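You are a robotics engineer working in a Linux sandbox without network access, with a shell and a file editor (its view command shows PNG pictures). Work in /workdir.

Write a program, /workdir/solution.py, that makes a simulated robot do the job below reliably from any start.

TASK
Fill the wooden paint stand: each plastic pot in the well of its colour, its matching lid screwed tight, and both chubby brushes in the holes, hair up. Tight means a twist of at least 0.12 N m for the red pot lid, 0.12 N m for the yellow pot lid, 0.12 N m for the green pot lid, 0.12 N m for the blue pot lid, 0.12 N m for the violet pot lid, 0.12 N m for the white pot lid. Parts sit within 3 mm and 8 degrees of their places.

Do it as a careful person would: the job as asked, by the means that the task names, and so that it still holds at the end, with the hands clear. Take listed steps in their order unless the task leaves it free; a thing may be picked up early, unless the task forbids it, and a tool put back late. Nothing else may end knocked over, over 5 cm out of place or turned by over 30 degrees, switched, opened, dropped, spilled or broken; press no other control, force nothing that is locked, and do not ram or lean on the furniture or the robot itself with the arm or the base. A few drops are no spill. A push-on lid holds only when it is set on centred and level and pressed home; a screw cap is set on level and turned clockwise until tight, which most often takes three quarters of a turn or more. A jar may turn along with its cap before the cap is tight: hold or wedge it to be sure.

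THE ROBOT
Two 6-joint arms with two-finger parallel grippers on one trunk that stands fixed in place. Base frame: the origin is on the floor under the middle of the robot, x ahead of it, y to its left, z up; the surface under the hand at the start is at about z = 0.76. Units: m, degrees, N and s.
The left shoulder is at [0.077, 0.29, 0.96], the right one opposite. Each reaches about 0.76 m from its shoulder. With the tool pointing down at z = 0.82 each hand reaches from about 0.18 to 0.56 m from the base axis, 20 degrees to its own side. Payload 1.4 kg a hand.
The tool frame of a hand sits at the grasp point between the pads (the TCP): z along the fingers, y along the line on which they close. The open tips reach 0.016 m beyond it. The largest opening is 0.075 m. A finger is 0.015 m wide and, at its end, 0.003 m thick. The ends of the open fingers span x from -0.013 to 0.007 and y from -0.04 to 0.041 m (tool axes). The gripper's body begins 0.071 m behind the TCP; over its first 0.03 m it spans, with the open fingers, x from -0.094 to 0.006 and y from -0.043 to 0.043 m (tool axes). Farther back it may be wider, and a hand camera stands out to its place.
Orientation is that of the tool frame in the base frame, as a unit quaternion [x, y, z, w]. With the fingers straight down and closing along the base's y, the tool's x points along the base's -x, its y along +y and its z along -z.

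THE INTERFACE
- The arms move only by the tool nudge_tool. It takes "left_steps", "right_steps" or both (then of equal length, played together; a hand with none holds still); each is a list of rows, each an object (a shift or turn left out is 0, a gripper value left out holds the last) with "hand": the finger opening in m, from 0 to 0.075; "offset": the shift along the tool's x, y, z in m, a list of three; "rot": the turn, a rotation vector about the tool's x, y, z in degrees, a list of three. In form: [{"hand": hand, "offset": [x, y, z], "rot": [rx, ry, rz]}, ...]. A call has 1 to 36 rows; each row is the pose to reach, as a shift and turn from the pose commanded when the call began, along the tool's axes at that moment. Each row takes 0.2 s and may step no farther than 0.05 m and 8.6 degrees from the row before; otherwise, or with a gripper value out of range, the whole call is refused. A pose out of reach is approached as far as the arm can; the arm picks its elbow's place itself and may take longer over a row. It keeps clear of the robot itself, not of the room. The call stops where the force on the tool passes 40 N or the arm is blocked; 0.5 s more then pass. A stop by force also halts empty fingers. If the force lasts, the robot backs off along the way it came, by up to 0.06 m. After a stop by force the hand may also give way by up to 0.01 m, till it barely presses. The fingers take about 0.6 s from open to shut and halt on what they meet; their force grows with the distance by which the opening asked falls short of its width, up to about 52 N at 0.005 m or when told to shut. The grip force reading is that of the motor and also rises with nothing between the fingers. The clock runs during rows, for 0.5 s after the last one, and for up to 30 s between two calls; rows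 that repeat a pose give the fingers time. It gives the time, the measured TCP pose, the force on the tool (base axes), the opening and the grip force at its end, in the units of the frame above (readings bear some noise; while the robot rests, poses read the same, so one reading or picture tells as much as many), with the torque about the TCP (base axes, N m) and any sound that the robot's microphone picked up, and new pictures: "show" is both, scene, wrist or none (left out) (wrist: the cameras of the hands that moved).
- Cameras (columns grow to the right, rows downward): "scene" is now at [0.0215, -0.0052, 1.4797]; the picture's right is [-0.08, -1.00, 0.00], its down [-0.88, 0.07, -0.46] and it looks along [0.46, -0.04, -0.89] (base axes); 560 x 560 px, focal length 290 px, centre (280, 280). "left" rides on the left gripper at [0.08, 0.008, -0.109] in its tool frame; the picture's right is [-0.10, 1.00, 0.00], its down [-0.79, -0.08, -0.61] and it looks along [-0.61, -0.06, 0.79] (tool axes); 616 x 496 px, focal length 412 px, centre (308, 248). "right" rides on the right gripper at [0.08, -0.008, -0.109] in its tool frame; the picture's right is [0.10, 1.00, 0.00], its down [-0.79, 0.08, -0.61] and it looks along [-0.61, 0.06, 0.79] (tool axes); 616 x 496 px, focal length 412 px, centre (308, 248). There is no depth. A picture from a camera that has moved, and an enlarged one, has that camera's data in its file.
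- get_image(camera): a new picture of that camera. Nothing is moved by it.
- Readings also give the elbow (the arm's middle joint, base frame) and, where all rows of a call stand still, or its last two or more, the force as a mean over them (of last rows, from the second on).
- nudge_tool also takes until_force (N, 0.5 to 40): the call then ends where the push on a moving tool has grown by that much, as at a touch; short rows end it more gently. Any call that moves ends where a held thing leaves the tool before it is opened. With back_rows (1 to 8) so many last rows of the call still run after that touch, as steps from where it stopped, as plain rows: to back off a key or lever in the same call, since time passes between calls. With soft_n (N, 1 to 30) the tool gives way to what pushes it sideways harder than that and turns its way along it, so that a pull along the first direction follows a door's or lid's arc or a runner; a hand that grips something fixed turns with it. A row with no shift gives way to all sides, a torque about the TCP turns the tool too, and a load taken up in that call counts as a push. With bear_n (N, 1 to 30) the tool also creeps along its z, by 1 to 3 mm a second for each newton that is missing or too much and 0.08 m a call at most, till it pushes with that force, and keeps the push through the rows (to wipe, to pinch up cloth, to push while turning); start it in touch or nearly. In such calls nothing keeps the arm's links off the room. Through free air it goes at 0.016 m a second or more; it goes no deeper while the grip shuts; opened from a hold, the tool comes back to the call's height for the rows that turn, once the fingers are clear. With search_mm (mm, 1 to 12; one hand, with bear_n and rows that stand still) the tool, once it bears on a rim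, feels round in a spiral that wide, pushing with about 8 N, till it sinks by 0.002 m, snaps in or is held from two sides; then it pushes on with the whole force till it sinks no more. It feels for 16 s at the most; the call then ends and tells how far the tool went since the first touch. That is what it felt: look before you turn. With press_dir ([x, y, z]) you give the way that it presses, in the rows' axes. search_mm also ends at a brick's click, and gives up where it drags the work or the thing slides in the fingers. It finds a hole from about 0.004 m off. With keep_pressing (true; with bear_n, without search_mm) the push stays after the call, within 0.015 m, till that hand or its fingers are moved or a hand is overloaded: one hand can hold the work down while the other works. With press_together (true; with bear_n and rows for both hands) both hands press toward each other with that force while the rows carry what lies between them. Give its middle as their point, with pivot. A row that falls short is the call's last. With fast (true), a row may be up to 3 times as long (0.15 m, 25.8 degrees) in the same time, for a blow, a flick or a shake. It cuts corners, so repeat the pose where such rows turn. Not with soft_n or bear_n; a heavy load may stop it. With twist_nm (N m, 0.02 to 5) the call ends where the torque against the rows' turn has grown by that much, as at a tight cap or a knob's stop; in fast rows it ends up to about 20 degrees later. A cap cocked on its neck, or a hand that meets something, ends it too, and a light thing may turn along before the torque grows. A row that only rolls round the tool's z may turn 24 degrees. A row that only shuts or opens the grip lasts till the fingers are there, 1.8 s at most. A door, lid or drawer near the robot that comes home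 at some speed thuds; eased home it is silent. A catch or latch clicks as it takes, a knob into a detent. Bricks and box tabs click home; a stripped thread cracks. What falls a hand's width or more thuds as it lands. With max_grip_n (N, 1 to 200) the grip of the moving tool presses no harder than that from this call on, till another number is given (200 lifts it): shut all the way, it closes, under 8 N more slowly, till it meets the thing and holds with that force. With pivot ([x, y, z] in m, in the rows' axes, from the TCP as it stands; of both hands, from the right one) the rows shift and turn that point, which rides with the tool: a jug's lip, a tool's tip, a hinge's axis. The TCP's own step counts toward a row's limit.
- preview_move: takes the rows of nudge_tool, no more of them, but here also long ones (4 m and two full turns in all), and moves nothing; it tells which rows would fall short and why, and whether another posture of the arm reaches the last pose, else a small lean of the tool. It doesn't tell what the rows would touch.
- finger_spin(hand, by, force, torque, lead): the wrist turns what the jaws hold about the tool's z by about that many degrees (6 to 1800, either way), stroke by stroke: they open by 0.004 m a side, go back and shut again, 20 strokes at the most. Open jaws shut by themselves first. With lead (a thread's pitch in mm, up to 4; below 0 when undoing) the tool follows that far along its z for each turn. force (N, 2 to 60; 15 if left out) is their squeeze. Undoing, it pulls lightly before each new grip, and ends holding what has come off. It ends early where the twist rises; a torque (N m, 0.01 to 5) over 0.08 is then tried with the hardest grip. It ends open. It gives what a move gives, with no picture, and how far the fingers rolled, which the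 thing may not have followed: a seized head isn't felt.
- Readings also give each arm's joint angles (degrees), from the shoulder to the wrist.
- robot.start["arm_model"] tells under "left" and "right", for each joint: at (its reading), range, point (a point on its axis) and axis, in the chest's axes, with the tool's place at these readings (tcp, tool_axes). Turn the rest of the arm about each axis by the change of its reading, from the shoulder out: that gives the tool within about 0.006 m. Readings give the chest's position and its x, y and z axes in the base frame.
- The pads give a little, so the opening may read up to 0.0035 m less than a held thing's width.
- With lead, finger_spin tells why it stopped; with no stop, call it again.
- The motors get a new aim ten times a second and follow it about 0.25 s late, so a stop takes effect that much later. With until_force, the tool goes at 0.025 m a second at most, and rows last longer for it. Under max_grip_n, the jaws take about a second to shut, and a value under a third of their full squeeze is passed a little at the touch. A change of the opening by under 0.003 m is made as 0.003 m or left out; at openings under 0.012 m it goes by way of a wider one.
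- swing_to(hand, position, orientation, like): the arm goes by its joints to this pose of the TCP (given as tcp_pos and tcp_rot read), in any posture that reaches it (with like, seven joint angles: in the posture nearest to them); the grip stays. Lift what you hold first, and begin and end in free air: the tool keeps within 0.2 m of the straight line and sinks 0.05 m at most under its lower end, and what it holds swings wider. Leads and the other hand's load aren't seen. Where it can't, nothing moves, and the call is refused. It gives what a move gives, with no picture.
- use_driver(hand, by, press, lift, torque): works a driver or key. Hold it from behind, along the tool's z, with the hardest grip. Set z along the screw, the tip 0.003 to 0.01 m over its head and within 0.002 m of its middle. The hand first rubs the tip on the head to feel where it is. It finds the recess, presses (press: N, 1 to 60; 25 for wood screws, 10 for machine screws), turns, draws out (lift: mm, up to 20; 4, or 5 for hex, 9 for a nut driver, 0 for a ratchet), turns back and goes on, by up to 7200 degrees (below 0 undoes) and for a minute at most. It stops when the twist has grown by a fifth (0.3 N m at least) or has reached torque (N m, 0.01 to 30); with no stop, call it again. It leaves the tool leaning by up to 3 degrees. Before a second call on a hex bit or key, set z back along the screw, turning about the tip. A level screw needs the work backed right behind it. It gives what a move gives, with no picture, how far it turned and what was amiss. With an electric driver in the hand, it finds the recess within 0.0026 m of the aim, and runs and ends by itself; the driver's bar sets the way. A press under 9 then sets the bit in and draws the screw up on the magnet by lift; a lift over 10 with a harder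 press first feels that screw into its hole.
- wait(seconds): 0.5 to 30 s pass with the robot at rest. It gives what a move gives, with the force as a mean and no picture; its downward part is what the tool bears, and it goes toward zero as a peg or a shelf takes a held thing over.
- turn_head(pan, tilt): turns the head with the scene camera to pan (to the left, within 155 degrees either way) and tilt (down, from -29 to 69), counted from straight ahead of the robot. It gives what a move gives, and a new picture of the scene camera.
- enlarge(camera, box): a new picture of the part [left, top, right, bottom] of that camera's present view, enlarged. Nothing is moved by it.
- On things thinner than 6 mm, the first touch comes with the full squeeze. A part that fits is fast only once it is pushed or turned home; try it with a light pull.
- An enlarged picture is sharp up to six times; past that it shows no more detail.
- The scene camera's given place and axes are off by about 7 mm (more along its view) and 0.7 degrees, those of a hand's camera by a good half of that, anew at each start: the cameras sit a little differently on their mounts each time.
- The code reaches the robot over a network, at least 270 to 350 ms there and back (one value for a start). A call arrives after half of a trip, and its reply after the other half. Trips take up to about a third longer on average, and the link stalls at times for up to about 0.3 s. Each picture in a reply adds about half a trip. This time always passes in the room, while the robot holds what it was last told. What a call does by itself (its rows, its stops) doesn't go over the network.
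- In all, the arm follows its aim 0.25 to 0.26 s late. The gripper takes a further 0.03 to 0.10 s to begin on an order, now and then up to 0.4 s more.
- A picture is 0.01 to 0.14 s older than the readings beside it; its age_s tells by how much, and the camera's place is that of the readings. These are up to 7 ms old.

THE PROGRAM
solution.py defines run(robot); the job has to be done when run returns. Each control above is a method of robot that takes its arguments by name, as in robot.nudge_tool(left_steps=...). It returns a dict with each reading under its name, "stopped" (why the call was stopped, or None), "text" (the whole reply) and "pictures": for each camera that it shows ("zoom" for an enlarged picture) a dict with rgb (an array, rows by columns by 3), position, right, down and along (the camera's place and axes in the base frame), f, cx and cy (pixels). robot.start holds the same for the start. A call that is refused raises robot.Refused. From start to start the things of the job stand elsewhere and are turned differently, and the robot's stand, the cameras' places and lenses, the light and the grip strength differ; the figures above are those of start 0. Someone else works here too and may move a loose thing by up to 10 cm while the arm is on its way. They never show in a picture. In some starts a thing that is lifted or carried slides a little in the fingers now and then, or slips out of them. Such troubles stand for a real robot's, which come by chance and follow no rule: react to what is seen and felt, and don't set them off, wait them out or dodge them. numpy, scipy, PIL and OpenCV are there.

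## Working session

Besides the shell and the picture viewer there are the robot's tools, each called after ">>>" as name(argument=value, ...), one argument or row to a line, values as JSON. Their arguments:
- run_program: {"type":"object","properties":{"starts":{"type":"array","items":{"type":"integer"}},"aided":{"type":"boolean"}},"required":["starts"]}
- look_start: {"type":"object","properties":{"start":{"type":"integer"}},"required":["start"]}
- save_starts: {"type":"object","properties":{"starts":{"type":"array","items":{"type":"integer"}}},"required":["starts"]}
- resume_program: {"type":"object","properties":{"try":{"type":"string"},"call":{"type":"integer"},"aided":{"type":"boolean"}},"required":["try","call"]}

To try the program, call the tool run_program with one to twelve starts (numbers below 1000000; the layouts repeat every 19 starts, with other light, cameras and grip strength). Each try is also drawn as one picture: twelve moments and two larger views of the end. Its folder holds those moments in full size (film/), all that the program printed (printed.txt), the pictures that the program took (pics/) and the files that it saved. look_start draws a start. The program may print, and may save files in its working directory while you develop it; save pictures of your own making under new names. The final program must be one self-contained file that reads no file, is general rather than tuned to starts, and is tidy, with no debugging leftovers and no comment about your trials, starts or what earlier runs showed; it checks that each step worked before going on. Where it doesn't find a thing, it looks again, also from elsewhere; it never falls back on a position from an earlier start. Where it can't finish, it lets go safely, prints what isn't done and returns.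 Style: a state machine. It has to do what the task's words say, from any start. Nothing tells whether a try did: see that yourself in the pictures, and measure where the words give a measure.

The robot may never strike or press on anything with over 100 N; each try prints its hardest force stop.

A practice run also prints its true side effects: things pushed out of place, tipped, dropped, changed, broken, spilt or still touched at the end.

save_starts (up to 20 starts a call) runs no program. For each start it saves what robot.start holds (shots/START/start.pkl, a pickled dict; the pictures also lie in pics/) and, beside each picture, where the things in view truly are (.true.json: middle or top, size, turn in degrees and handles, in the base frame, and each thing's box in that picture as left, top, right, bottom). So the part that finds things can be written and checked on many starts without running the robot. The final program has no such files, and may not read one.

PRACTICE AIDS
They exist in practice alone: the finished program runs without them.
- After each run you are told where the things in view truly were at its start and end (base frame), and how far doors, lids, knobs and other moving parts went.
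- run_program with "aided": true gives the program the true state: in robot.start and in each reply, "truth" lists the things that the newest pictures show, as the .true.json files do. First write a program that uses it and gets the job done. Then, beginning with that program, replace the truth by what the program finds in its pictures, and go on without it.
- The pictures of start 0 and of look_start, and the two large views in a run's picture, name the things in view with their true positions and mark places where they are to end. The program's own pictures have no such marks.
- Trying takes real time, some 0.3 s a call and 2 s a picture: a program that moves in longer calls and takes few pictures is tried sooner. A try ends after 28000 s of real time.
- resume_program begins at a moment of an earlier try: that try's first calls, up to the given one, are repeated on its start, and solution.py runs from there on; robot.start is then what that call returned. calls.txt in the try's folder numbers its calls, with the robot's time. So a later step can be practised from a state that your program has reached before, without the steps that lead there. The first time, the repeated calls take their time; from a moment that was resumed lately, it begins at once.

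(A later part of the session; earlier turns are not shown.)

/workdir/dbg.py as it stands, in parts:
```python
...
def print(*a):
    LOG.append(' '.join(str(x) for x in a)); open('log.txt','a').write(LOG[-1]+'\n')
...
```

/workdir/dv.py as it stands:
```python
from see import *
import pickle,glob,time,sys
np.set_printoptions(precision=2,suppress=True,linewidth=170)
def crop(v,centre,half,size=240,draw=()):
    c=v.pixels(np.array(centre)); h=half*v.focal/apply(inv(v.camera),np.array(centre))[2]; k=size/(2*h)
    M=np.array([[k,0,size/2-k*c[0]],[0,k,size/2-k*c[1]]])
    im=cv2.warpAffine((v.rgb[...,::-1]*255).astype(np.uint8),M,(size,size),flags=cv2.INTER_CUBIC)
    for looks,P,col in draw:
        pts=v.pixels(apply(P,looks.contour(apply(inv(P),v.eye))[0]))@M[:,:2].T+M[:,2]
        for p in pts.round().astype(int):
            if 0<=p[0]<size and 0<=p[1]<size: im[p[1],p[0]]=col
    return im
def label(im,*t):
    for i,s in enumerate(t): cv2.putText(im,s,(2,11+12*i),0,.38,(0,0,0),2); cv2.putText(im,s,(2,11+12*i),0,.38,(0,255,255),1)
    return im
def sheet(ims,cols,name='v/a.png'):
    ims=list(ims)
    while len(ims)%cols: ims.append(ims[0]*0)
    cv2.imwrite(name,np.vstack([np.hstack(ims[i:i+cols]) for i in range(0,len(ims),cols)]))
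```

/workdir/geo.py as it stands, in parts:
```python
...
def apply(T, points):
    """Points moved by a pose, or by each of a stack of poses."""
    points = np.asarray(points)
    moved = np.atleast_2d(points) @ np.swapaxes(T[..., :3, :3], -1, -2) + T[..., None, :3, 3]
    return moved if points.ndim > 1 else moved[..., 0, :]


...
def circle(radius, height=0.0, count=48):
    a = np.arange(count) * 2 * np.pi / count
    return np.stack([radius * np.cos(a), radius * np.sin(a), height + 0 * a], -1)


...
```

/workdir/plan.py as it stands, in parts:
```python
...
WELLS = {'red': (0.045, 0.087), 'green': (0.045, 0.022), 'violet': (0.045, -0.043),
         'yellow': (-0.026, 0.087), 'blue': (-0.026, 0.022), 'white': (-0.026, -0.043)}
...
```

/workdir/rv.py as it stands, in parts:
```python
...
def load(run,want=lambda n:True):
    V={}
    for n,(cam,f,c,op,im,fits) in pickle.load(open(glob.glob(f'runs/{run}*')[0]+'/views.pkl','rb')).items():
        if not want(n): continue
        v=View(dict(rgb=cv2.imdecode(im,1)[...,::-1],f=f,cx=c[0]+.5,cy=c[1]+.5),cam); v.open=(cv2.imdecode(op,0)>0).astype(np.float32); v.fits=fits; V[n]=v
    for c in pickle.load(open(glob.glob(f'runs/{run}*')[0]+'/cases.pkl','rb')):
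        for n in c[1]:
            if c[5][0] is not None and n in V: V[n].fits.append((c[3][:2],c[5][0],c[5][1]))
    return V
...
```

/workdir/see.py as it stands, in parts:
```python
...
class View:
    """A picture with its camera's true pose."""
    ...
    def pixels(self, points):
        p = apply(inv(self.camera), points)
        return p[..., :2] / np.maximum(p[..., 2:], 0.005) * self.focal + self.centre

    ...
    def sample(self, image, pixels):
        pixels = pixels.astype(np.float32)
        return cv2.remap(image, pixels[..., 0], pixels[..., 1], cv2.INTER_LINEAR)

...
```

>>> run_program(
  starts=[1,3,4,6,8,9,10,11,12,13,15,16],
  aided=true,
)

```text
start 1: the program ran to its end; ended at 2669 s after 1303 calls; force stops 0; side effects: none; picture: runs/037_start1/film.png
truly, at the start (base frame, m): red paint pot middle [0.36, 0.275, 0.787], turned 21.0 degrees; yellow paint pot middle [0.338, 0.183, 0.783], turned -33.0 degrees; green paint pot middle [0.533, 0.249, 0.787], turned 147.0 degrees; blue paint pot middle [0.505, 0.116, 0.787], turned 62.0 degrees; violet paint pot middle [0.462, 0.182, 0.787], turned 8.0 degrees; white paint pot middle [0.445, 0.273, 0.787], turned -117.0 degrees; chubby paintbrush middle [0.441, 0.07, 0.784], turned -91.0 degrees; chubby paintbrush middle [0.435, -0.289, 0.784], turned -90.0 degrees; red pot lid middle [0.413, -0.392, 0.774], turned -15.0 degrees; yellow pot lid middle [0.347, -0.545, 0.771], turned 37.0 degrees; green pot lid middle [0.333, -0.46, 0.771], turned 138.0 degrees; blue pot lid middle [0.499, -0.35, 0.774], turned 95.0 degrees; violet pot lid middle [0.338, -0.395, 0.772], turned -104.0 degrees; white pot lid middle [0.398, -0.485, 0.774], turned -69.0 degrees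; paint stand middle [0.465, -0.1, 0.774], turned -90.0 degrees; paint pot board middle [0.443, 0.183, 0.771], turned -91.0 degrees
truly, at the end (base frame, m): chubby paintbrush middle [0.435, -0.2, 0.845], turned -96.0 degrees; chubby paintbrush middle [0.505, -0.2, 0.845], turned -29.0 degrees; red pot lid middle [0.51, -0.013, 0.809], turned -90.0 degrees; yellow pot lid middle [0.439, -0.012, 0.809], turned 25.0 degrees; green pot lid middle [0.51, -0.077, 0.809], turned -136.0 degrees; blue pot lid middle [0.439, -0.078, 0.809], turned 12.0 degrees; violet pot lid middle [0.51, -0.144, 0.809], turned 178.0 degrees; white pot lid middle [0.439, -0.143, 0.809], turned -142.0 degrees; lid board middle [0.435, -0.4, 0.771], turned -90.0 degrees
truly, parts that move: spare paint drawer slides from 0 (shut) to 320 (open) mm: 0 at the start, 0 to 0 on the way, 0 at the end; pen drawer slides from 0 (shut) to 320 (open) mm: 0 at the start, 0 to 0 on the way, 0 at the end
trouble: the stand is not where it was
END #1303 t=2667 real=1891 done 8 troubles 1

start 3: the program ran to its end; ended at 2548 s after 1311 calls; force stops 0; side effects: none; picture: runs/037_start3/film.png
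truly, at the start (base frame, m): red paint pot middle [0.49, 0.423, 0.783], turned 170.0 degrees; yellow paint pot middle [0.281, 0.308, 0.783], turned 76.0 degrees; green paint pot middle [0.303, 0.464, 0.787], turned -165.0 degrees; blue paint pot middle [0.441, 0.285, 0.787], turned 115.0 degrees; violet paint pot middle [0.395, 0.361, 0.787], turned 4.0 degrees; white paint pot middle [0.484, 0.503, 0.783], turned -86.0 degrees; chubby paintbrush middle [0.385, 0.237, 0.784], turned -90.0 degrees; chubby paintbrush middle [0.379, -0.13, 0.784], turned -87.0 degrees; red pot lid middle [0.357, -0.264, 0.774], turned -80.0 degrees; yellow pot lid middle [0.411, -0.204, 0.774], turned 110.0 degrees; green pot lid middle [0.428, -0.267, 0.774], turned -87.0 degrees; blue pot lid middle [0.288, -0.258, 0.772], turned 32.0 degrees; violet pot lid middle [0.479, -0.179, 0.772], turned 168.0 degrees; white pot lid middle [0.368, -0.325, 0.774], turned -164.0 degrees; paint pot board middle [0.385, 0.35, 0.771], turned -90.0 degrees; paint stand middle [0.415, 0.05, 0.774], turned -90.0 degrees
truly, at the end (base frame, m): yellow paint pot middle [0.39, 0.137, 0.794], turned -28.0 degrees; green paint pot middle [0.461, 0.072, 0.794], turned 19.0 degrees; blue paint pot middle [0.389, 0.073, 0.794], turned -76.0 degrees; violet paint pot middle [0.281, -0.041, 0.779], turned -56.0 degrees; chubby paintbrush middle [0.385, -0.05, 0.845], turned -125.0 degrees; chubby paintbrush middle [0.455, -0.05, 0.845], turned -7.0 degrees; red pot lid middle [0.459, 0.137, 0.809], turned 92.0 degrees; yellow pot lid middle [0.39, 0.137, 0.809], turned -95.0 degrees; green pot lid middle [0.461, 0.072, 0.809], turned 38.0 degrees; blue pot lid middle [0.389, 0.073, 0.809], turned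 45.0 degrees; violet pot lid middle [0.56, -0.162, 0.766], turned 163.0 degrees; white pot lid middle [0.389, 0.007, 0.809], turned 155.0 degrees; paint pot board middle [0.385, 0.35, 0.771], turned -90.0 degrees
truly, parts that move: pen drawer slides from 0 (shut) to 320 (open) mm: 0 at the start, 0 to 0 on the way, 0 at the end; spare paint drawer slides from 0 (shut) to 320 (open) mm: 0 at the start, 0 to 0 on the way, 0 at the end
trouble: no hand can get at the violet lid
trouble: no hand can get at the violet lid
trouble: no hand can get at the violet lid
trouble: no hand can get at the violet lid
trouble: no hand can get at the violet lid
END #1311 t=2531 real=1835 done 7 troubles 9

start 4: the program ran to its end; ended at 2878 s after 1463 calls; force stops 0; side effects: none; picture: runs/037_start4/film.png
truly, at the start (base frame, m): red paint pot middle [0.355, 0.428, 0.778], turned 88.0 degrees; yellow paint pot middle [0.447, 0.48, 0.787], turned -113.0 degrees; green paint pot middle [0.488, 0.306, 0.787], turned 171.0 degrees; blue paint pot middle [0.554, 0.311, 0.787], turned -4.0 degrees; violet paint pot middle [0.509, 0.484, 0.787], turned 169.0 degrees; white paint pot middle [0.393, 0.332, 0.787], turned -170.0 degrees; chubby paintbrush middle [0.462, 0.261, 0.784], turned -97.0 degrees; chubby paintbrush middle [0.485, -0.138, 0.784], turned -93.0 degrees; red pot lid middle [0.394, -0.219, 0.774], turned -176.0 degrees; yellow pot lid middle [0.572, -0.391, 0.77], turned 62.0 degrees; green pot lid middle [0.385, -0.386, 0.771], turned 81.0 degrees; blue pot lid middle [0.46, -0.324, 0.774], turned -169.0 degrees; violet pot lid middle [0.476, -0.182, 0.774], turned -93.0 degrees; white pot lid middle [0.579, -0.269, 0.771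], turned 169.0 degrees; paint pot board middle [0.476, 0.374, 0.771], turned -97.0 degrees; paint stand middle [0.515, 0.05, 0.774], turned -90.0 degrees
truly, at the end (base frame, m): chubby paintbrush middle [0.485, -0.051, 0.845], turned -74.0 degrees; chubby paintbrush middle [0.555, -0.05, 0.845], turned 19.0 degrees; red pot lid middle [0.561, 0.137, 0.809], turned -71.0 degrees; yellow pot lid middle [0.489, 0.136, 0.809], turned 30.0 degrees; green pot lid middle [0.561, 0.072, 0.809], turned 52.0 degrees; blue pot lid middle [0.489, 0.073, 0.809], turned 46.0 degrees; violet pot lid middle [0.561, 0.007, 0.809], turned 48.0 degrees; white pot lid middle [0.489, 0.007, 0.809], turned 54.0 degrees; paint pot board middle [0.476, 0.374, 0.771], turned -97.0 degrees
truly, parts that move: pen drawer slides from 0 (shut) to 320 (open) mm: 0 at the start, 0 to 0 on the way, 0 at the end; spare paint drawer slides from 0 (shut) to 320 (open) mm: 0 at the start, 0 to 0 on the way, 0 at the end
END #1463 t=2876 real=1952 done 8 troubles 0

start 6: the program ran to its end; ended at 3419 s after 1886 calls; force stops 0; side effects: none; picture: runs/037_start6/film.png
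truly, at the start (base frame, m): red paint pot middle [0.579, 0.264, 0.787], turned -115.0 degrees; yellow paint pot middle [0.639, 0.386, 0.783], turned -98.0 degrees; green paint pot middle [0.468, 0.186, 0.787], turned 127.0 degrees; blue paint pot middle [0.58, 0.19, 0.787], turned -88.0 degrees; violet paint pot middle [0.477, 0.272, 0.787], turned 28.0 degrees; white paint pot middle [0.471, 0.334, 0.787], turned 176.0 degrees; chubby paintbrush middle [0.538, 0.123, 0.784], turned -90.0 degrees; chubby paintbrush middle [0.496, -0.234, 0.784], turned -85.0 degrees; red pot lid middle [0.449, -0.325, 0.774], turned -72.0 degrees; yellow pot lid middle [0.502, -0.432, 0.774], turned -66.0 degrees; green pot lid middle [0.525, -0.323, 0.774], turned 159.0 degrees; blue pot lid middle [0.601, -0.286, 0.771], turned -40.0 degrees; violet pot lid middle [0.435, -0.487, 0.772], turned 81.0 degrees; white pot lid middle [0.611, -0.406, 0.772], turned 65.0 degrees; lid board middle [0.506, -0.345, 0.771], turned -85.0 degrees; paint pot board middle [0.538, 0.236, 0.771], turned -90.0 degrees
truly, at the end (base frame, m): chubby paintbrush middle [0.536, -0.15, 0.845], turned -79.0 degrees; chubby paintbrush middle [0.606, -0.151, 0.845], turned 33.0 degrees; red pot lid middle [0.61, 0.037, 0.809], turned -166.0 degrees; yellow pot lid middle [0.54, 0.037, 0.809], turned -122.0 degrees; green pot lid middle [0.61, -0.028, 0.809], turned -165.0 degrees; blue pot lid middle [0.54, -0.028, 0.809], turned 98.0 degrees; violet pot lid middle [0.611, -0.094, 0.809], turned -114.0 degrees; white pot lid middle [0.54, -0.092, 0.809], turned -103.0 degrees
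truly, parts that move: pen drawer slides from 0 (shut) to 320 (open) mm: 0 at the start, 0 to 0 on the way, 0 at the end; spare paint drawer slides from 0 (shut) to 320 (open) mm: 0 at the start, 0 to 0 on the way, 0 at the end
trouble: the red jar does not go into its well
trouble: the green jar does not go into its well
END #1886 t=3417 real=2329 done 8 troubles 2

start 8: the program ran to its end; ended at 2483 s after 1252 calls; force stops 0; side effects: none; picture: runs/037_start8/film.png
truly, at the start (base frame, m): yellow paint pot middle [0.448, 0.28, 0.787], turned 71.0 degrees; green paint pot middle [0.383, 0.314, 0.787], turned 67.0 degrees; blue paint pot middle [0.296, 0.208, 0.783], turned 78.0 degrees; violet paint pot middle [0.321, 0.339, 0.787], turned -113.0 degrees; white paint pot middle [0.476, 0.388, 0.787], turned 38.0 degrees; chubby paintbrush middle [0.404, 0.134, 0.784], turned -87.0 degrees; chubby paintbrush middle [0.371, -0.247, 0.784], turned -81.0 degrees; red pot lid middle [0.313, -0.317, 0.774], turned -54.0 degrees; yellow pot lid middle [0.47, -0.452, 0.774], turned 36.0 degrees; green pot lid middle [0.472, -0.274, 0.772], turned -76.0 degrees; blue pot lid middle [0.449, -0.364, 0.774], turned -84.0 degrees; violet pot lid middle [0.375, -0.397, 0.774], turned -11.0 degrees; white pot lid middle [0.311, -0.489, 0.772], turned -97.0 degrees; paint stand middle [0.415, -0.05, 0.774], turned -90.0 degrees; lid board middle [0.388, -0.357, 0.771], turned -81.0 degrees; paint pot board middle [0.397, 0.247, 0.771], turned -87.0 degrees
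truly, at the end (base frame, m): red paint pot middle [0.461, 0.037, 0.794], turned -10.0 degrees; green paint pot middle [0.46, -0.027, 0.794], turned -23.0 degrees; blue paint pot middle [0.389, -0.028, 0.794], turned -174.0 degrees; violet paint pot middle [0.46, -0.093, 0.794], turned -42.0 degrees; white paint pot middle [0.389, -0.093, 0.794], turned 91.0 degrees; chubby paintbrush middle [0.455, -0.15, 0.845], turned -110.0 degrees; chubby paintbrush middle [0.371, -0.247, 0.784], turned -81.0 degrees; red pot lid middle [0.461, 0.037, 0.809], turned -123.0 degrees; yellow pot lid middle [0.388, 0.037, 0.809], turned -163.0 degrees; green pot lid middle [0.46, -0.027, 0.809], turned 151.0 degrees; blue pot lid middle [0.389, -0.028, 0.809], turned -73.0 degrees; violet pot lid middle [0.46, -0.093, 0.809], turned 0.0 degrees; white pot lid middle [0.389, -0.093, 0.809], turned -70.0 degrees; lid board middle [0.388, -0.356, 0.771], turned -81.0 degrees
truly, parts that move: spare paint drawer slides from 0 (shut) to 320 (open) mm: 0 at the start, 0 to 0 on the way, 0 at the end; pen drawer slides from 0 (shut) to 320 (open) mm: 0 at the start, 0 to 0 on the way, 0 at the end
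trouble: no hand can get at the chubby brush
trouble: no hand can get at the chubby brush
trouble: no hand can get at the chubby brush
trouble: no hand can get at the chubby brush
trouble: no hand can get at the chubby brush
END #1252 t=2452 real=1842 done 7 troubles 9

start 9: the program ran to its end; ended at 2367 s after 1262 calls; force stops 0; side effects: none; picture: runs/037_start9/film.png
truly, at the start (base frame, m): red paint pot middle [0.487, 0.305, 0.787], turned 167.0 degrees; yellow paint pot middle [0.337, 0.406, 0.783], turned 170.0 degrees; green paint pot middle [0.361, 0.191, 0.787], turned 32.0 degrees; blue paint pot middle [0.46, 0.228, 0.787], turned 84.0 degrees; violet paint pot middle [0.355, 0.291, 0.787], turned 167.0 degrees; white paint pot middle [0.481, 0.393, 0.787], turned -98.0 degrees; chubby paintbrush middle [0.435, 0.147, 0.784], turned -85.0 degrees; chubby paintbrush middle [0.459, -0.266, 0.784], turned -97.0 degrees; red pot lid middle [0.339, -0.429, 0.771], turned 95.0 degrees; yellow pot lid middle [0.483, -0.391, 0.774], turned 11.0 degrees; green pot lid middle [0.537, -0.425, 0.772], turned 83.0 degrees; blue pot lid middle [0.429, -0.337, 0.774], turned -11.0 degrees; violet pot lid middle [0.351, -0.339, 0.771], turned 96.0 degrees; white pot lid middle [0.53, -0.494, 0.771], turned -39.0 degrees; lid board middle [0.445, -0.376, 0.771], turned -97.0 degrees; paint pot board middle [0.425, 0.26, 0.771], turned -85.0 degrees
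truly, at the end (base frame, m): green paint pot middle [0.331, -0.039, 0.779], turned 12.0 degrees; chubby paintbrush middle [0.435, -0.15, 0.845], turned -100.0 degrees; chubby paintbrush middle [0.505, -0.15, 0.845], turned -40.0 degrees; red pot lid middle [0.51, 0.037, 0.809], turned 30.0 degrees; yellow pot lid middle [0.439, 0.037, 0.809], turned -56.0 degrees; green pot lid middle [0.596, -0.354, 0.766], turned 101.0 degrees; blue pot lid middle [0.439, -0.028, 0.809], turned 158.0 degrees; violet pot lid middle [0.51, -0.093, 0.809], turned 28.0 degrees; white pot lid middle [0.439, -0.093, 0.809], turned 95.0 degrees; lid board middle [0.445, -0.376, 0.771], turned -97.0 degrees
truly, parts that move: spare paint drawer slides from 0 (shut) to 320 (open) mm: 0 at the start, 0 to 0 on the way, 0 at the end; pen drawer slides from 0 (shut) to 320 (open) mm: 0 at the start, 0 to 0 on the way, 0 at the end
trouble: no hand can get at the green lid
trouble: no hand can get at the green lid
trouble: no hand can get at the green lid
trouble: no hand can get at the green lid
trouble: no hand can get at the green lid
END #1262 t=2353 real=1694 done 7 troubles 9

start 10: the program ran to its end; ended at 2864 s after 1389 calls; force stops 0; side effects: none; picture: runs/037_start10/film.png
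truly, at the start (base frame, m): red paint pot middle [0.553, 0.326, 0.778], turned -86.0 degrees; yellow paint pot middle [0.348, 0.341, 0.787], turned -112.0 degrees; green paint pot middle [0.393, 0.421, 0.787], turned 129.0 degrees; blue paint pot middle [0.465, 0.332, 0.787], turned -55.0 degrees; violet paint pot middle [0.492, 0.266, 0.787], turned -6.0 degrees; white paint pot middle [0.455, 0.447, 0.783], turned -110.0 degrees; chubby paintbrush middle [0.428, 0.18, 0.784], turned -91.0 degrees; chubby paintbrush middle [0.43, -0.183, 0.784], turned -82.0 degrees; red pot lid middle [0.349, -0.239, 0.774], turned 65.0 degrees; yellow pot lid middle [0.528, -0.393, 0.774], turned 40.0 degrees; green pot lid middle [0.49, -0.315, 0.774], turned -82.0 degrees; blue pot lid middle [0.374, -0.327, 0.774], turned -91.0 degrees; violet pot lid middle [0.496, -0.259, 0.774], turned -162.0 degrees; white pot lid middle [0.364, -0.395, 0.773], turned 48.0 degrees; paint stand middle [0.465, 0.0, 0.774], turned -90.0 degrees; lid board middle [0.445, -0.293, 0.771], turned -82.0 degrees
truly, at the end (base frame, m): red paint pot middle [0.51, 0.087, 0.794], turned 74.0 degrees; yellow paint pot middle [0.439, 0.087, 0.794], turned -116.0 degrees; green paint pot middle [0.511, 0.022, 0.794], turned 155.0 degrees; blue paint pot middle [0.439, 0.022, 0.794], turned 112.0 degrees; violet paint pot middle [0.51, -0.042, 0.794], turned 74.0 degrees; white paint pot middle [0.439, -0.044, 0.794], turned -131.0 degrees; chubby paintbrush middle [0.505, -0.1, 0.845], turned -97.0 degrees; chubby paintbrush middle [0.436, -0.1, 0.845], turned 170.0 degrees; red pot lid middle [0.51, 0.087, 0.809], turned 40.0 degrees; yellow pot lid middle [0.439, 0.087, 0.809], turned -33.0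 degrees; green pot lid middle [0.511, 0.022, 0.809], turned -116.0 degrees; blue pot lid middle [0.439, 0.022, 0.809], turned -14.0 degrees; violet pot lid middle [0.51, -0.042, 0.809], turned -55.0 degrees; white pot lid middle [0.439, -0.044, 0.809], turned -2.0 degrees
truly, parts that move: spare paint drawer slides from 0 (shut) to 320 (open) mm: 0 at the start, 0 to 0 on the way, 0 at the end; pen drawer slides from 0 (shut) to 320 (open) mm: 0 at the start, 0 to 0 on the way, 0 at the end
trouble: the violet pot is not where it was
trouble: the right arm finds no free way
trouble: the right arm finds no free way
trouble: the right arm finds no free way
END #1389 t=2862 real=1905 done 8 troubles 4

start 11: the program ran to its end; ended at 2855 s after 1633 calls; force stops 0; side effects: none; picture: runs/037_start11/film.png
truly, at the start (base frame, m): red paint pot middle [0.43, 0.5, 0.787], turned 111.0 degrees; yellow paint pot middle [0.333, 0.472, 0.787], turned 168.0 degrees; green paint pot middle [0.251, 0.334, 0.787], turned -138.0 degrees; blue paint pot middle [0.354, 0.328, 0.787], turned -69.0 degrees; violet paint pot middle [0.27, 0.484, 0.787], turned -163.0 degrees; white paint pot middle [0.277, 0.398, 0.787], turned -73.0 degrees; chubby paintbrush middle [0.333, 0.259, 0.784], turned -95.0 degrees; chubby paintbrush middle [0.316, -0.163, 0.784], turned -85.0 degrees; red pot lid middle [0.297, -0.29, 0.774], turned -108.0 degrees; yellow pot lid middle [0.413, -0.396, 0.774], turned -67.0 degrees; green pot lid middle [0.326, -0.365, 0.774], turned -3.0 degrees; blue pot lid middle [0.349, -0.217, 0.774], turned 108.0 degrees; violet pot lid middle [0.414, -0.214, 0.773], turned -17.0 degrees; white pot lid middle [0.241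, -0.386, 0.773], turned -3.0 degrees; paint stand middle [0.365, 0.05, 0.774], turned -90.0 degrees; paint pot board middle [0.343, 0.372, 0.771], turned -95.0 degrees
truly, at the end (base frame, m): red paint pot middle [0.41, 0.137, 0.794], turned 117.0 degrees; green paint pot middle [0.41, 0.072, 0.794], turned 120.0 degrees; violet paint pot middle [0.41, 0.008, 0.794], turned -6.0 degrees; chubby paintbrush middle [0.335, -0.05, 0.845], turned -147.0 degrees; chubby paintbrush middle [0.405, -0.05, 0.845], turned 21.0 degrees; red pot lid middle [0.41, 0.137, 0.809], turned -162.0 degrees; yellow pot lid middle [0.338, 0.137, 0.809], turned -60.0 degrees; green pot lid middle [0.41, 0.072, 0.809], turned -85.0 degrees; blue pot lid middle [0.338, 0.072, 0.809], turned 32.0 degrees; violet pot lid middle [0.41, 0.008, 0.809], turned 162.0 degrees; white pot lid middle [0.339, 0.006, 0.809], turned -132.0 degrees; paint pot board middle [0.343, 0.372, 0.771], turned -95.0 degrees; lid board middle [0.326, -0.273, 0.771], turned -85.0 degrees; sponge middle [0.53, -0.51, 0.776]
trouble: the blue pot is not where it was
trouble: the stand is not where it was
END #1633 t=2853 real=1969 done 8 troubles 2

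start 12: the program ran to its end; ended at 4656 s after 2540 calls; force stops 0; side effects: none; picture: runs/037_start12/film.png
truly, at the start (base frame, m): red paint pot middle [0.361, 0.485, 0.787], turned -75.0 degrees; yellow paint pot middle [0.346, 0.311, 0.787], turned -25.0 degrees; green paint pot middle [0.411, 0.292, 0.787], turned 95.0 degrees; violet paint pot middle [0.33, 0.406, 0.783], turned -19.0 degrees; white paint pot middle [0.51, 0.424, 0.787], turned 50.0 degrees; chubby paintbrush middle [0.435, 0.237, 0.784], turned -90.0 degrees; chubby paintbrush middle [0.428, -0.137, 0.784], turned -91.0 degrees; red pot lid middle [0.527, -0.186, 0.771], turned -14.0 degrees; yellow pot lid middle [0.333, -0.234, 0.773], turned 61.0 degrees; green pot lid middle [0.453, -0.32, 0.774], turned -135.0 degrees; blue pot lid middle [0.37, -0.392, 0.772], turned -170.0 degrees; violet pot lid middle [0.426, -0.202, 0.774], turned 149.0 degrees; white pot lid middle [0.357, -0.328, 0.774], turned 85.0 degrees; lid board middle [0.426, -0.248, 0.771], turned -91.0 degrees; paint stand middle [0.465, 0.05, 0.774], turned -90.0 degrees; paint pot board middle [0.435, 0.35, 0.771], turned -90.0 degrees
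truly, at the end (base frame, m): red paint pot middle [0.51, 0.137, 0.794], turned 127.0 degrees; yellow paint pot middle [0.44, 0.137, 0.794], turned -142.0 degrees; green paint pot middle [0.51, 0.072, 0.794], turned 177.0 degrees; blue paint pot middle [0.439, 0.071, 0.794], turned 167.0 degrees; violet paint pot middle [0.511, 0.006, 0.794], turned 166.0 degrees; white paint pot middle [0.439, 0.007, 0.796], turned -128.0 degrees; chubby paintbrush middle [0.435, -0.05, 0.845], turned -121.0 degrees; chubby paintbrush middle [0.505, -0.05, 0.845], turned -30.0 degrees; red pot lid middle [0.51, 0.137, 0.809], turned 124.0 degrees; yellow pot lid middle [0.44, 0.137, 0.809], turned 138.0 degrees; green pot lid middle [0.51, 0.072, 0.809], turned -143.0 degrees; blue pot lid middle [0.439, 0.071, 0.809], turned -17.0 degrees; violet pot lid middle [0.511, 0.006, 0.809], turned -126.0 degrees; white pot lid middle [0.439, 0.007, 0.781], turned -93.0 degrees; paint pot board middle [0.435, 0.35, 0.771], turned -90.0 degrees
truly, parts that move: spare paint drawer slides from 0 (shut) to 320 (open) mm: 0 at the start, 0 to 0 on the way, 0 at the end; pen drawer slides from 0 (shut) to 320 (open) mm: 0 at the start, 0 to 0 on the way, 0 at the end
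trouble: the white jar does not go into its well
trouble: the white jar does not go into its well
trouble: the white jar does not go into its well
trouble: the white jar does not go into its well
trouble: the white jar does not go into its well
END #2540 t=4653 real=2930 done 8 troubles 9

start 13: the program ran to its end; ended at 399 s after 156 calls; force stops 0; side effects: none; picture: runs/037_start13/film.png
truly, at the start (base frame, m): red paint pot middle [0.496, 0.281, 0.787], turned 68.0 degrees; yellow paint pot middle [0.379, 0.307, 0.787], turned -141.0 degrees; green paint pot middle [0.455, 0.149, 0.787], turned 150.0 degrees; blue paint pot middle [0.517, 0.15, 0.787], turned 52.0 degrees; violet paint pot middle [0.376, 0.233, 0.787], turned -103.0 degrees; white paint pot middle [0.373, 0.177, 0.787], turned 104.0 degrees; chubby paintbrush middle [0.443, 0.096, 0.784], turned -90.0 degrees; chubby paintbrush middle [0.425, -0.282, 0.784], turned -87.0 degrees; red pot lid middle [0.363, -0.346, 0.774], turned 172.0 degrees; yellow pot lid middle [0.452, -0.512, 0.774], turned 118.0 degrees; green pot lid middle [0.336, -0.486, 0.771], turned 145.0 degrees; blue pot lid middle [0.472, -0.426, 0.774], turned -7.0 degrees; white pot lid middle [0.413, -0.443, 0.774], turned 82.0 degrees; paint stand middle [0.465, -0.1, 0.774], turned -90.0 degrees; lid board middle [0.432, -0.393, 0.771], turned -87.0 degrees; paint pot board middle [0.443, 0.209, 0.771], turned -90.0 degrees
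truly, at the end (base frame, m): red paint pot middle [0.496, 0.281, 0.787], turned 68.0 degrees; yellow paint pot middle [0.379, 0.307, 0.787], turned -141.0 degrees; green paint pot middle [0.455, 0.149, 0.787], turned 150.0 degrees; blue paint pot middle [0.517, 0.15, 0.787], turned 52.0 degrees; violet paint pot middle [0.376, 0.233, 0.787], turned -103.0 degrees; white paint pot middle [0.373, 0.177, 0.787], turned 104.0 degrees; chubby paintbrush middle [0.443, 0.096, 0.784], turned -90.0 degrees; chubby paintbrush middle [0.425, -0.282, 0.784], turned -87.0 degrees; red pot lid middle [0.363, -0.346, 0.774], turned 172.0 degrees; yellow pot lid middle [0.452, -0.512, 0.774], turned 118.0 degrees; green pot lid middle [0.336, -0.486, 0.771], turned 145.0 degrees; blue pot lid middle [0.472, -0.426, 0.774], turned -7.0 degrees; violet pot lid middle [0.523, -0.332, 0.772], turned 38.0 degrees; white pot lid middle [0.413, -0.443, 0.774], turned 82.0 degrees; paint pot board middle [0.443, 0.209, 0.771], turned -90.0 degrees; pen drawer middle [0.504, 0.28, 0.656], slid to 0.0 (shut 0.0, open 0.32)
truly, parts that move: spare paint drawer slides from 0 (shut) to 320 (open) mm: 0 at the start, 0 to 0 on the way, 0 at the end; pen drawer slides from 0 (shut) to 320 (open) mm: 0 at the start, 0 to 0 on the way, 0 at the end
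trouble: the green pot is not where it was
trouble: the green pot is not where it was
trouble: no hand can get at the green pot
trouble: the violet pot is not where it was
trouble: the violet pot is not where it was
END #156 t=398 real=490 done 0 troubles 10

start 15: the program ran to its end; ended at 2828 s after 1386 calls; force stops 0; side effects: none; picture: runs/037_start15/film.png
truly, at the start (base frame, m): red paint pot middle [0.506, 0.349, 0.778], turned -94.0 degrees; yellow paint pot middle [0.309, 0.389, 0.787], turned -21.0 degrees; green paint pot middle [0.3, 0.192, 0.787], turned 53.0 degrees; blue paint pot middle [0.318, 0.266, 0.787], turned -29.0 degrees; violet paint pot middle [0.393, 0.286, 0.787], turned 160.0 degrees; white paint pot middle [0.41, 0.402, 0.784], turned -133.0 degrees; chubby paintbrush middle [0.385, 0.137, 0.784], turned -90.0 degrees; chubby paintbrush middle [0.39, -0.229, 0.784], turned -87.0 degrees; red pot lid middle [0.358, -0.314, 0.774], turned 9.0 degrees; yellow pot lid middle [0.472, -0.444, 0.774], turned 174.0 degrees; green pot lid middle [0.471, -0.379, 0.774], turned 106.0 degrees; blue pot lid middle [0.315, -0.384, 0.774], turned 156.0 degrees; violet pot lid middle [0.297, -0.284, 0.772], turned 109.0 degrees; white pot lid middle [0.363, -0.466, 0.774], turned 86.0 degrees; paint stand middle [0.415, -0.05, 0.774], turned -90.0 degrees; paint pot board middle [0.385, 0.25, 0.771], turned -90.0 degrees
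truly, at the end (base frame, m): violet paint pot middle [0.461, -0.093, 0.794], turned -72.0 degrees; chubby paintbrush middle [0.455, -0.15, 0.845], turned -113.0 degrees; chubby paintbrush middle [0.39, -0.229, 0.784], turned -87.0 degrees; red pot lid middle [0.46, 0.037, 0.809], turned -178.0 degrees; yellow pot lid middle [0.388, 0.037, 0.809], turned 78.0 degrees; green pot lid middle [0.46, -0.028, 0.809], turned -180.0 degrees; blue pot lid middle [0.388, -0.028, 0.809], turned 180.0 degrees; violet pot lid middle [0.461, -0.093, 0.809], turned 82.0 degrees; white pot lid middle [0.388, -0.093, 0.809], turned 153.0 degrees; lid board middle [0.395, -0.34, 0.771], turned -87.0 degrees
truly, parts that move: spare paint drawer slides from 0 (shut) to 320 (open) mm: 0 at the start, 0 to 0 on the way, 0 at the end
trouble: the chubby brush is not where it was
trouble: no hand can get at the chubby brush
trouble: no hand can get at the chubby brush
trouble: no hand can get at the chubby brush
trouble: no hand can get at the chubby brush
END #1386 t=2728 real=2077 done 7 troubles 10

start 16: the program ran to its end; ended at 2883 s after 1466 calls; force stops 0; side effects: none; picture: runs/037_start16/film.png
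truly, at the start (base frame, m): red paint pot middle [0.359, 0.461, 0.783], turned -101.0 degrees; yellow paint pot middle [0.409, 0.54, 0.783], turned -72.0 degrees; green paint pot middle [0.502, 0.398, 0.787], turned -147.0 degrees; blue paint pot middle [0.533, 0.338, 0.787], turned -166.0 degrees; violet paint pot middle [0.342, 0.384, 0.778], turned -96.0 degrees; white paint pot middle [0.474, 0.524, 0.787], turned -175.0 degrees; chubby paintbrush middle [0.462, 0.273, 0.784], turned -90.0 degrees; chubby paintbrush middle [0.44, -0.128, 0.784], turned -90.0 degrees; red pot lid middle [0.387, -0.184, 0.774], turned -128.0 degrees; yellow pot lid middle [0.532, -0.33, 0.773], turned 49.0 degrees; green pot lid middle [0.386, -0.248, 0.774], turned -95.0 degrees; blue pot lid middle [0.339, -0.343, 0.771], turned -56.0 degrees; violet pot lid middle [0.493, -0.259, 0.774], turned -141.0 degrees; white pot lid middle [0.359, -0.086, 0.771], turned 92.0 degrees; lid board middle [0.44, -0.239, 0.771], turned -90.0 degrees; paint pot board middle [0.463, 0.386, 0.771], turned -90.0 degrees
truly, at the end (base frame, m): yellow paint pot middle [0.44, 0.187, 0.794], turned -87.0 degrees; blue paint pot middle [0.44, 0.122, 0.794], turned 46.0 degrees; violet paint pot middle [0.511, 0.057, 0.794], turned -80.0 degrees; white paint pot middle [0.44, 0.056, 0.794], turned -155.0 degrees; chubby paintbrush middle [0.435, 0.0, 0.845], turned -8.0 degrees; chubby paintbrush middle [0.505, 0.0, 0.845], turned -44.0 degrees; red pot lid middle [0.51, 0.187, 0.809], turned 44.0 degrees; yellow pot lid middle [0.44, 0.187, 0.809], turned 53.0 degrees; green pot lid middle [0.511, 0.121, 0.809], turned -73.0 degrees; blue pot lid middle [0.44, 0.122, 0.809], turned 88.0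 degrees; violet pot lid middle [0.511, 0.057, 0.809], turned 42.0 degrees; white pot lid middle [0.44, 0.056, 0.809], turned 18.0 degrees; paint pot board middle [0.463, 0.386, 0.771], turned -90.0 degrees
truly, parts that move: pen drawer slides from 0 (shut) to 320 (open) mm: 0 at the start, 0 to 0 on the way, 0 at the end; spare paint drawer slides from 0 (shut) to 320 (open) mm: 0 at the start, 0 to 0 on the way, 0 at the end
trouble: the left arm finds no free way
END #1466 t=2881 real=1951 done 8 troubles 1
```

```bash
cd /workdir && head -42 runs/037_start13/log.txt | cut -c1-130; python3 rv.py 037_start13 50-100
```

```text
#0 set_up  t=0 real=0
  stand [ 471.2 -100.6  788. ] off [ 6.2 -0.6  0. ]
#5 survey  t=11 real=13
  lost []
#8 calibrate  t=11 real=125
#29 calibrate  t=95 real=176
#50 stage_pot red t=150 real=221
trouble: the red pot is not where it was
#54 recover red t=158 real=231
#54 survey red t=158 real=231
  lost []
#58 stage_pot red t=163 real=243
trouble: the red pot is not where it was
#62 recover red t=178 real=254
#62 survey red t=178 real=254
  lost ['red pot']
#66 seek red t=184 real=271
trouble: not found: red pot
#102 recover red t=266 real=350
#102 survey red t=266 real=350
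  lost []
#106 stage_pot green t=271 real=360
trouble: the green pot is not where it was
#111 recover green t=290 real=372
#111 survey green t=290 real=372
  lost []
#116 stage_pot green t=299 real=386
  #121 rest green pot 1 [460.1 150.4 787.9] m0.54 err [-1.1  1.9  0.9] tilt 0/0
trouble: the green pot is not where it was
#124 recover green t=324 real=405
#124 survey green t=324 real=405
  lost ['green pot']
#129 seek green t=333 real=420
#137 stage_pot green t=333 real=440
trouble: no hand can get at the green pot
#137 recover green t=333 real=441
#137 survey green t=333 real=441
  lost ['green pot']
#140 stage_pot violet t=333 real=453
trouble: the violet pot is not where it was
#144 recover violet t=367 real=463
#144 survey violet t=367 real=463
```

View /workdir/v/a.png

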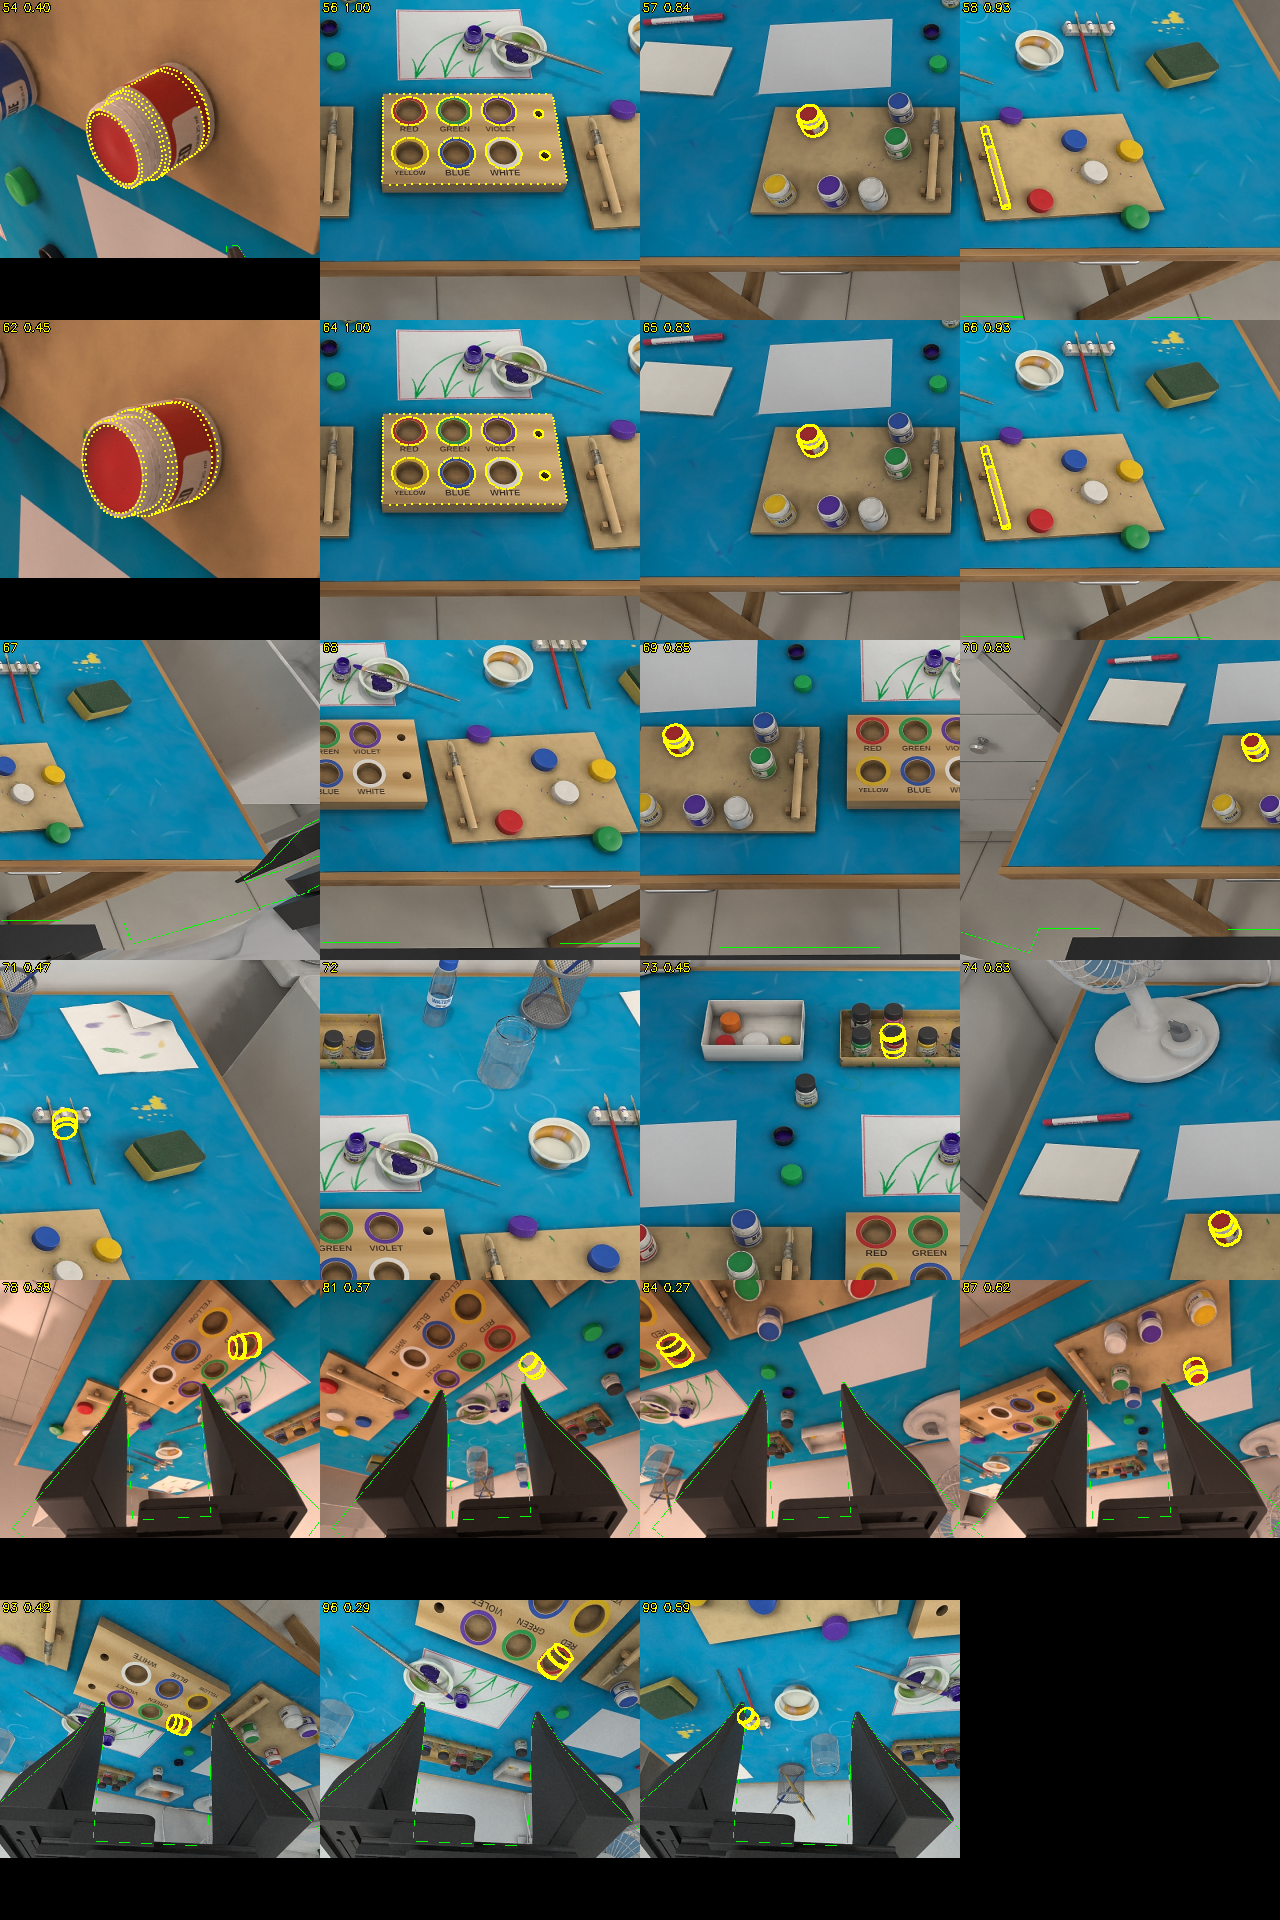

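```bash
cd /workdir && cat > t29.py <<'EOF'
from rv import *
for run in sorted(glob.glob('runs/03[67]_start*')):
    V=load(run[5:]+'/'[:0] if not run.endswith('start1') else run[5:]+'/../'+run[5:],lambda n:n<=50) if 0 else None
    V={}
    for n,(cam,f,c,op,im,fits) in pickle.load(open(run+'/views.pkl','rb')).items():
        fs=[x for x in fits if x[0]=='stand' and x[2]>.7]
        if n>50 or not fs: continue
        v=View(dict(rgb=cv2.imdecode(im,1)[...,::-1],f=f,cx=c[0]+.5,cy=c[1]+.5),cam); v.open=(cv2.imdecode(op,0)>0).astype(np.float32)
        st=fs[-1][1]
        def col(p):
            px=v.pixels(apply(st,p))[None]; return np.median(v.sample(v.rgb,px)[0][v.sample(v.open,px)[0]>.9],0)
        V.setdefault('H' if n<9 else 'L' if n<=29 else 'R',[]).append(np.r_[col(circle(.0222)+[*WELLS['white'],0]),col(np.vstack([circle(.03)+[*w,0] for w in WELLS.values()]))])
    out=''
    for k,a in V.items():
        a=np.array(a); r=np.c_[a[:,0]/a[:,1],a[:,2]/a[:,1],a[:,1],a[:,3]/a[:,4],a[:,5]/a[:,4],a[:,4]]
        out+=' %s %s'%(k,' '.join('%.2f'%x for x in np.median(r,0)))+' sd%.2f'%r[:,[3,4]].std(0).max()
    print(run[5:].replace('_start','_'),out)
EOF
python3 t29.py
```

```text
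036_0  H 0.99 0.94 0.79 1.17 0.68 0.58 sd0.00 L 0.98 0.97 0.82 1.17 0.70 0.57 sd0.01 R nan nan nan 1.16 0.70 0.56 sd0.01
036_11  H 0.98 0.97 0.89 1.16 0.70 0.64 sd0.00 L 1.00 0.97 0.86 1.20 0.70 0.65 sd0.01 R 0.99 0.97 0.87 1.18 0.70 0.64 sd0.01
036_18  H 0.99 0.97 0.80 1.17 0.70 0.59 sd0.00 L 1.00 0.97 0.86 1.18 0.70 0.64 sd0.01 R 0.98 0.98 0.87 1.16 0.70 0.62 sd0.00
036_2  H 1.01 0.98 0.76 1.21 0.71 0.54 sd0.00 L 1.02 0.98 0.78 1.21 0.70 0.58 sd0.01 R 1.00 0.98 0.90 1.19 0.71 0.63 sd0.01
036_4  H 1.01 0.98 0.85 1.21 0.72 0.62 sd0.00 L 1.00 0.98 0.99 1.19 0.72 0.74 sd0.01 R 1.00 0.98 0.75 1.20 0.70 0.54 sd0.01
036_5  H 0.99 0.98 0.94 1.18 0.72 0.69 sd0.00 L 1.00 0.97 0.82 1.19 0.70 0.60 sd0.01 R nan nan nan 1.17 0.70 0.61 sd0.01
036_6  H 1.02 0.95 0.89 1.21 0.69 0.65 sd0.00 L 1.02 0.96 0.82 1.21 0.69 0.63 sd0.01 R 0.98 0.98 0.88 1.18 0.70 0.63 sd0.00
036_7  H 1.01 0.96 0.84 1.21 0.70 0.62 sd0.00 L 0.97 1.00 0.94 1.15 0.72 0.70 sd0.01 R 0.98 0.97 0.86 1.17 0.70 0.62 sd0.01
037_1  H 1.00 0.98 0.92 1.19 0.72 0.66 sd0.00 L 1.00 0.98 0.85 1.19 0.71 0.60 sd0.01 R 0.98 1.01 0.84 1.18 0.73 0.62 sd0.00
037_10  H 0.95 0.99 0.81 1.13 0.72 0.58 sd0.00 L 1.02 0.95 0.69 1.22 0.68 0.50 sd0.01 R 0.98 0.99 0.81 1.16 0.71 0.54 sd0.01
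037_11  H 0.98 0.97 0.89 1.16 0.71 0.63 sd0.01 L 1.00 0.96 0.86 1.20 0.70 0.65 sd0.01 R 0.99 0.97 0.87 1.18 0.70 0.64 sd0.00
037_12  H 0.99 0.98 0.72 1.19 0.71 0.51 sd0.00 L 0.95 1.00 0.74 1.14 0.72 0.55 sd0.01 R 0.99 0.98 0.75 1.19 0.71 0.53 sd0.01
037_13  H 1.03 0.96 0.80 1.22 0.69 0.57 sd0.00 L nan nan nan 1.48 0.62 0.54 sd0.01 R 0.99 0.97 0.76 1.18 0.69 0.55 sd0.00
037_15  H 1.03 0.94 0.75 1.23 0.68 0.55 sd0.00 L 1.01 0.96 0.82 1.20 0.69 0.58 sd0.01 R nan nan nan 1.20 0.68 0.57 sd0.01
037_16  H 1.00 0.96 0.84 1.18 0.70 0.62 sd0.00 L 1.00 0.99 0.85 1.19 0.72 0.67 sd0.01 R 0.97 0.97 0.87 1.15 0.70 0.64 sd0.01
037_3  H 1.03 0.96 0.88 1.22 0.70 0.64 sd0.00 L 0.99 0.97 0.86 1.17 0.71 0.64 sd0.01 R 0.96 1.00 0.89 1.13 0.72 0.65 sd0.00
037_4  H 1.02 0.99 0.85 1.21 0.72 0.62 sd0.00 L 1.00 0.98 0.99 1.19 0.72 0.74 sd0.01 R 1.01 0.98 0.74 1.20 0.71 0.53 sd0.01
037_6  H 1.02 0.95 0.89 1.21 0.69 0.65 sd0.00 L 1.02 0.96 0.82 1.21 0.70 0.63 sd0.00 R 0.98 0.98 0.88 1.18 0.70 0.63 sd0.01
037_8  H 0.99 0.99 0.90 1.17 0.74 0.66 sd0.01 L 0.99 1.01 0.90 1.17 0.74 0.67 sd0.01 R 1.01 0.98 0.87 1.19 0.72 0.65 sd0.00
037_9  H 1.03 0.93 0.82 1.24 0.68 0.58 sd0.00 L 0.99 0.97 0.67 1.19 0.69 0.48 sd0.01 R 0.96 0.97 0.86 1.15 0.69 0.59 sd0.01
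numpy/_core/fromnumeric.py:3860: RuntimeWarning: Mean of empty slice.
  return _methods._mean(a, axis=axis, dtype=dtype,
numpy/_core/_methods.py:136: RuntimeWarning: invalid value encountered in divide
  ret = um.true_divide(
```

>>> save_starts(
  starts=[1000,1001,1002,1003,1004,1005,1006,1007,1008,1009,1010,1011,1012,1013,1014,1015,1016,1017,1018,1019],
)

```text
shots/1000: start.pkl, pics/000_scene.true.json, pics/000_right.true.json, pics/000_left.true.json
shots/1001: start.pkl, pics/000_scene.true.json, pics/000_right.true.json, pics/000_left.true.json
shots/1002: start.pkl, pics/000_scene.true.json, pics/000_right.true.json, pics/000_left.true.json
shots/1003: start.pkl, pics/000_scene.true.json, pics/000_right.true.json, pics/000_left.true.json
shots/1004: start.pkl, pics/000_scene.true.json, pics/000_right.true.json, pics/000_left.true.json
shots/1005: start.pkl, pics/000_scene.true.json, pics/000_right.true.json, pics/000_left.true.json
shots/1006: start.pkl, pics/000_scene.true.json, pics/000_right.true.json, pics/000_left.true.json
shots/1007: start.pkl, pics/000_scene.true.json, pics/000_right.true.json, pics/000_left.true.json
shots/1008: start.pkl, pics/000_scene.true.json, pics/000_right.true.json, pics/000_left.true.json
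shots/1009: start.pkl, pics/000_scene.true.json, pics/000_right.true.json, pics/000_left.true.json
shots/1010: start.pkl, pics/000_scene.true.json, pics/000_right.true.json, pics/000_left.true.json
shots/1011: start.pkl, pics/000_scene.true.json, pics/000_right.true.json, pics/000_left.true.json
shots/1012: start.pkl, pics/000_scene.true.json, pics/000_right.true.json, pics/000_left.true.json
shots/1013: start.pkl, pics/000_scene.true.json, pics/000_right.true.json, pics/000_left.true.json
shots/1014: start.pkl, pics/000_scene.true.json, pics/000_right.true.json, pics/000_left.true.json
shots/1015: start.pkl, pics/000_scene.true.json, pics/000_right.true.json, pics/000_left.true.json
shots/1016: start.pkl, pics/000_scene.true.json, pics/000_right.true.json, pics/000_left.true.json
shots/1017: start.pkl, pics/000_scene.true.json, pics/000_right.true.json, pics/000_left.true.json
shots/1018: start.pkl, pics/000_scene.true.json, pics/000_right.true.json, pics/000_left.true.json
shots/1019: start.pkl, pics/000_scene.true.json, pics/000_right.true.json, pics/000_left.true.json
```

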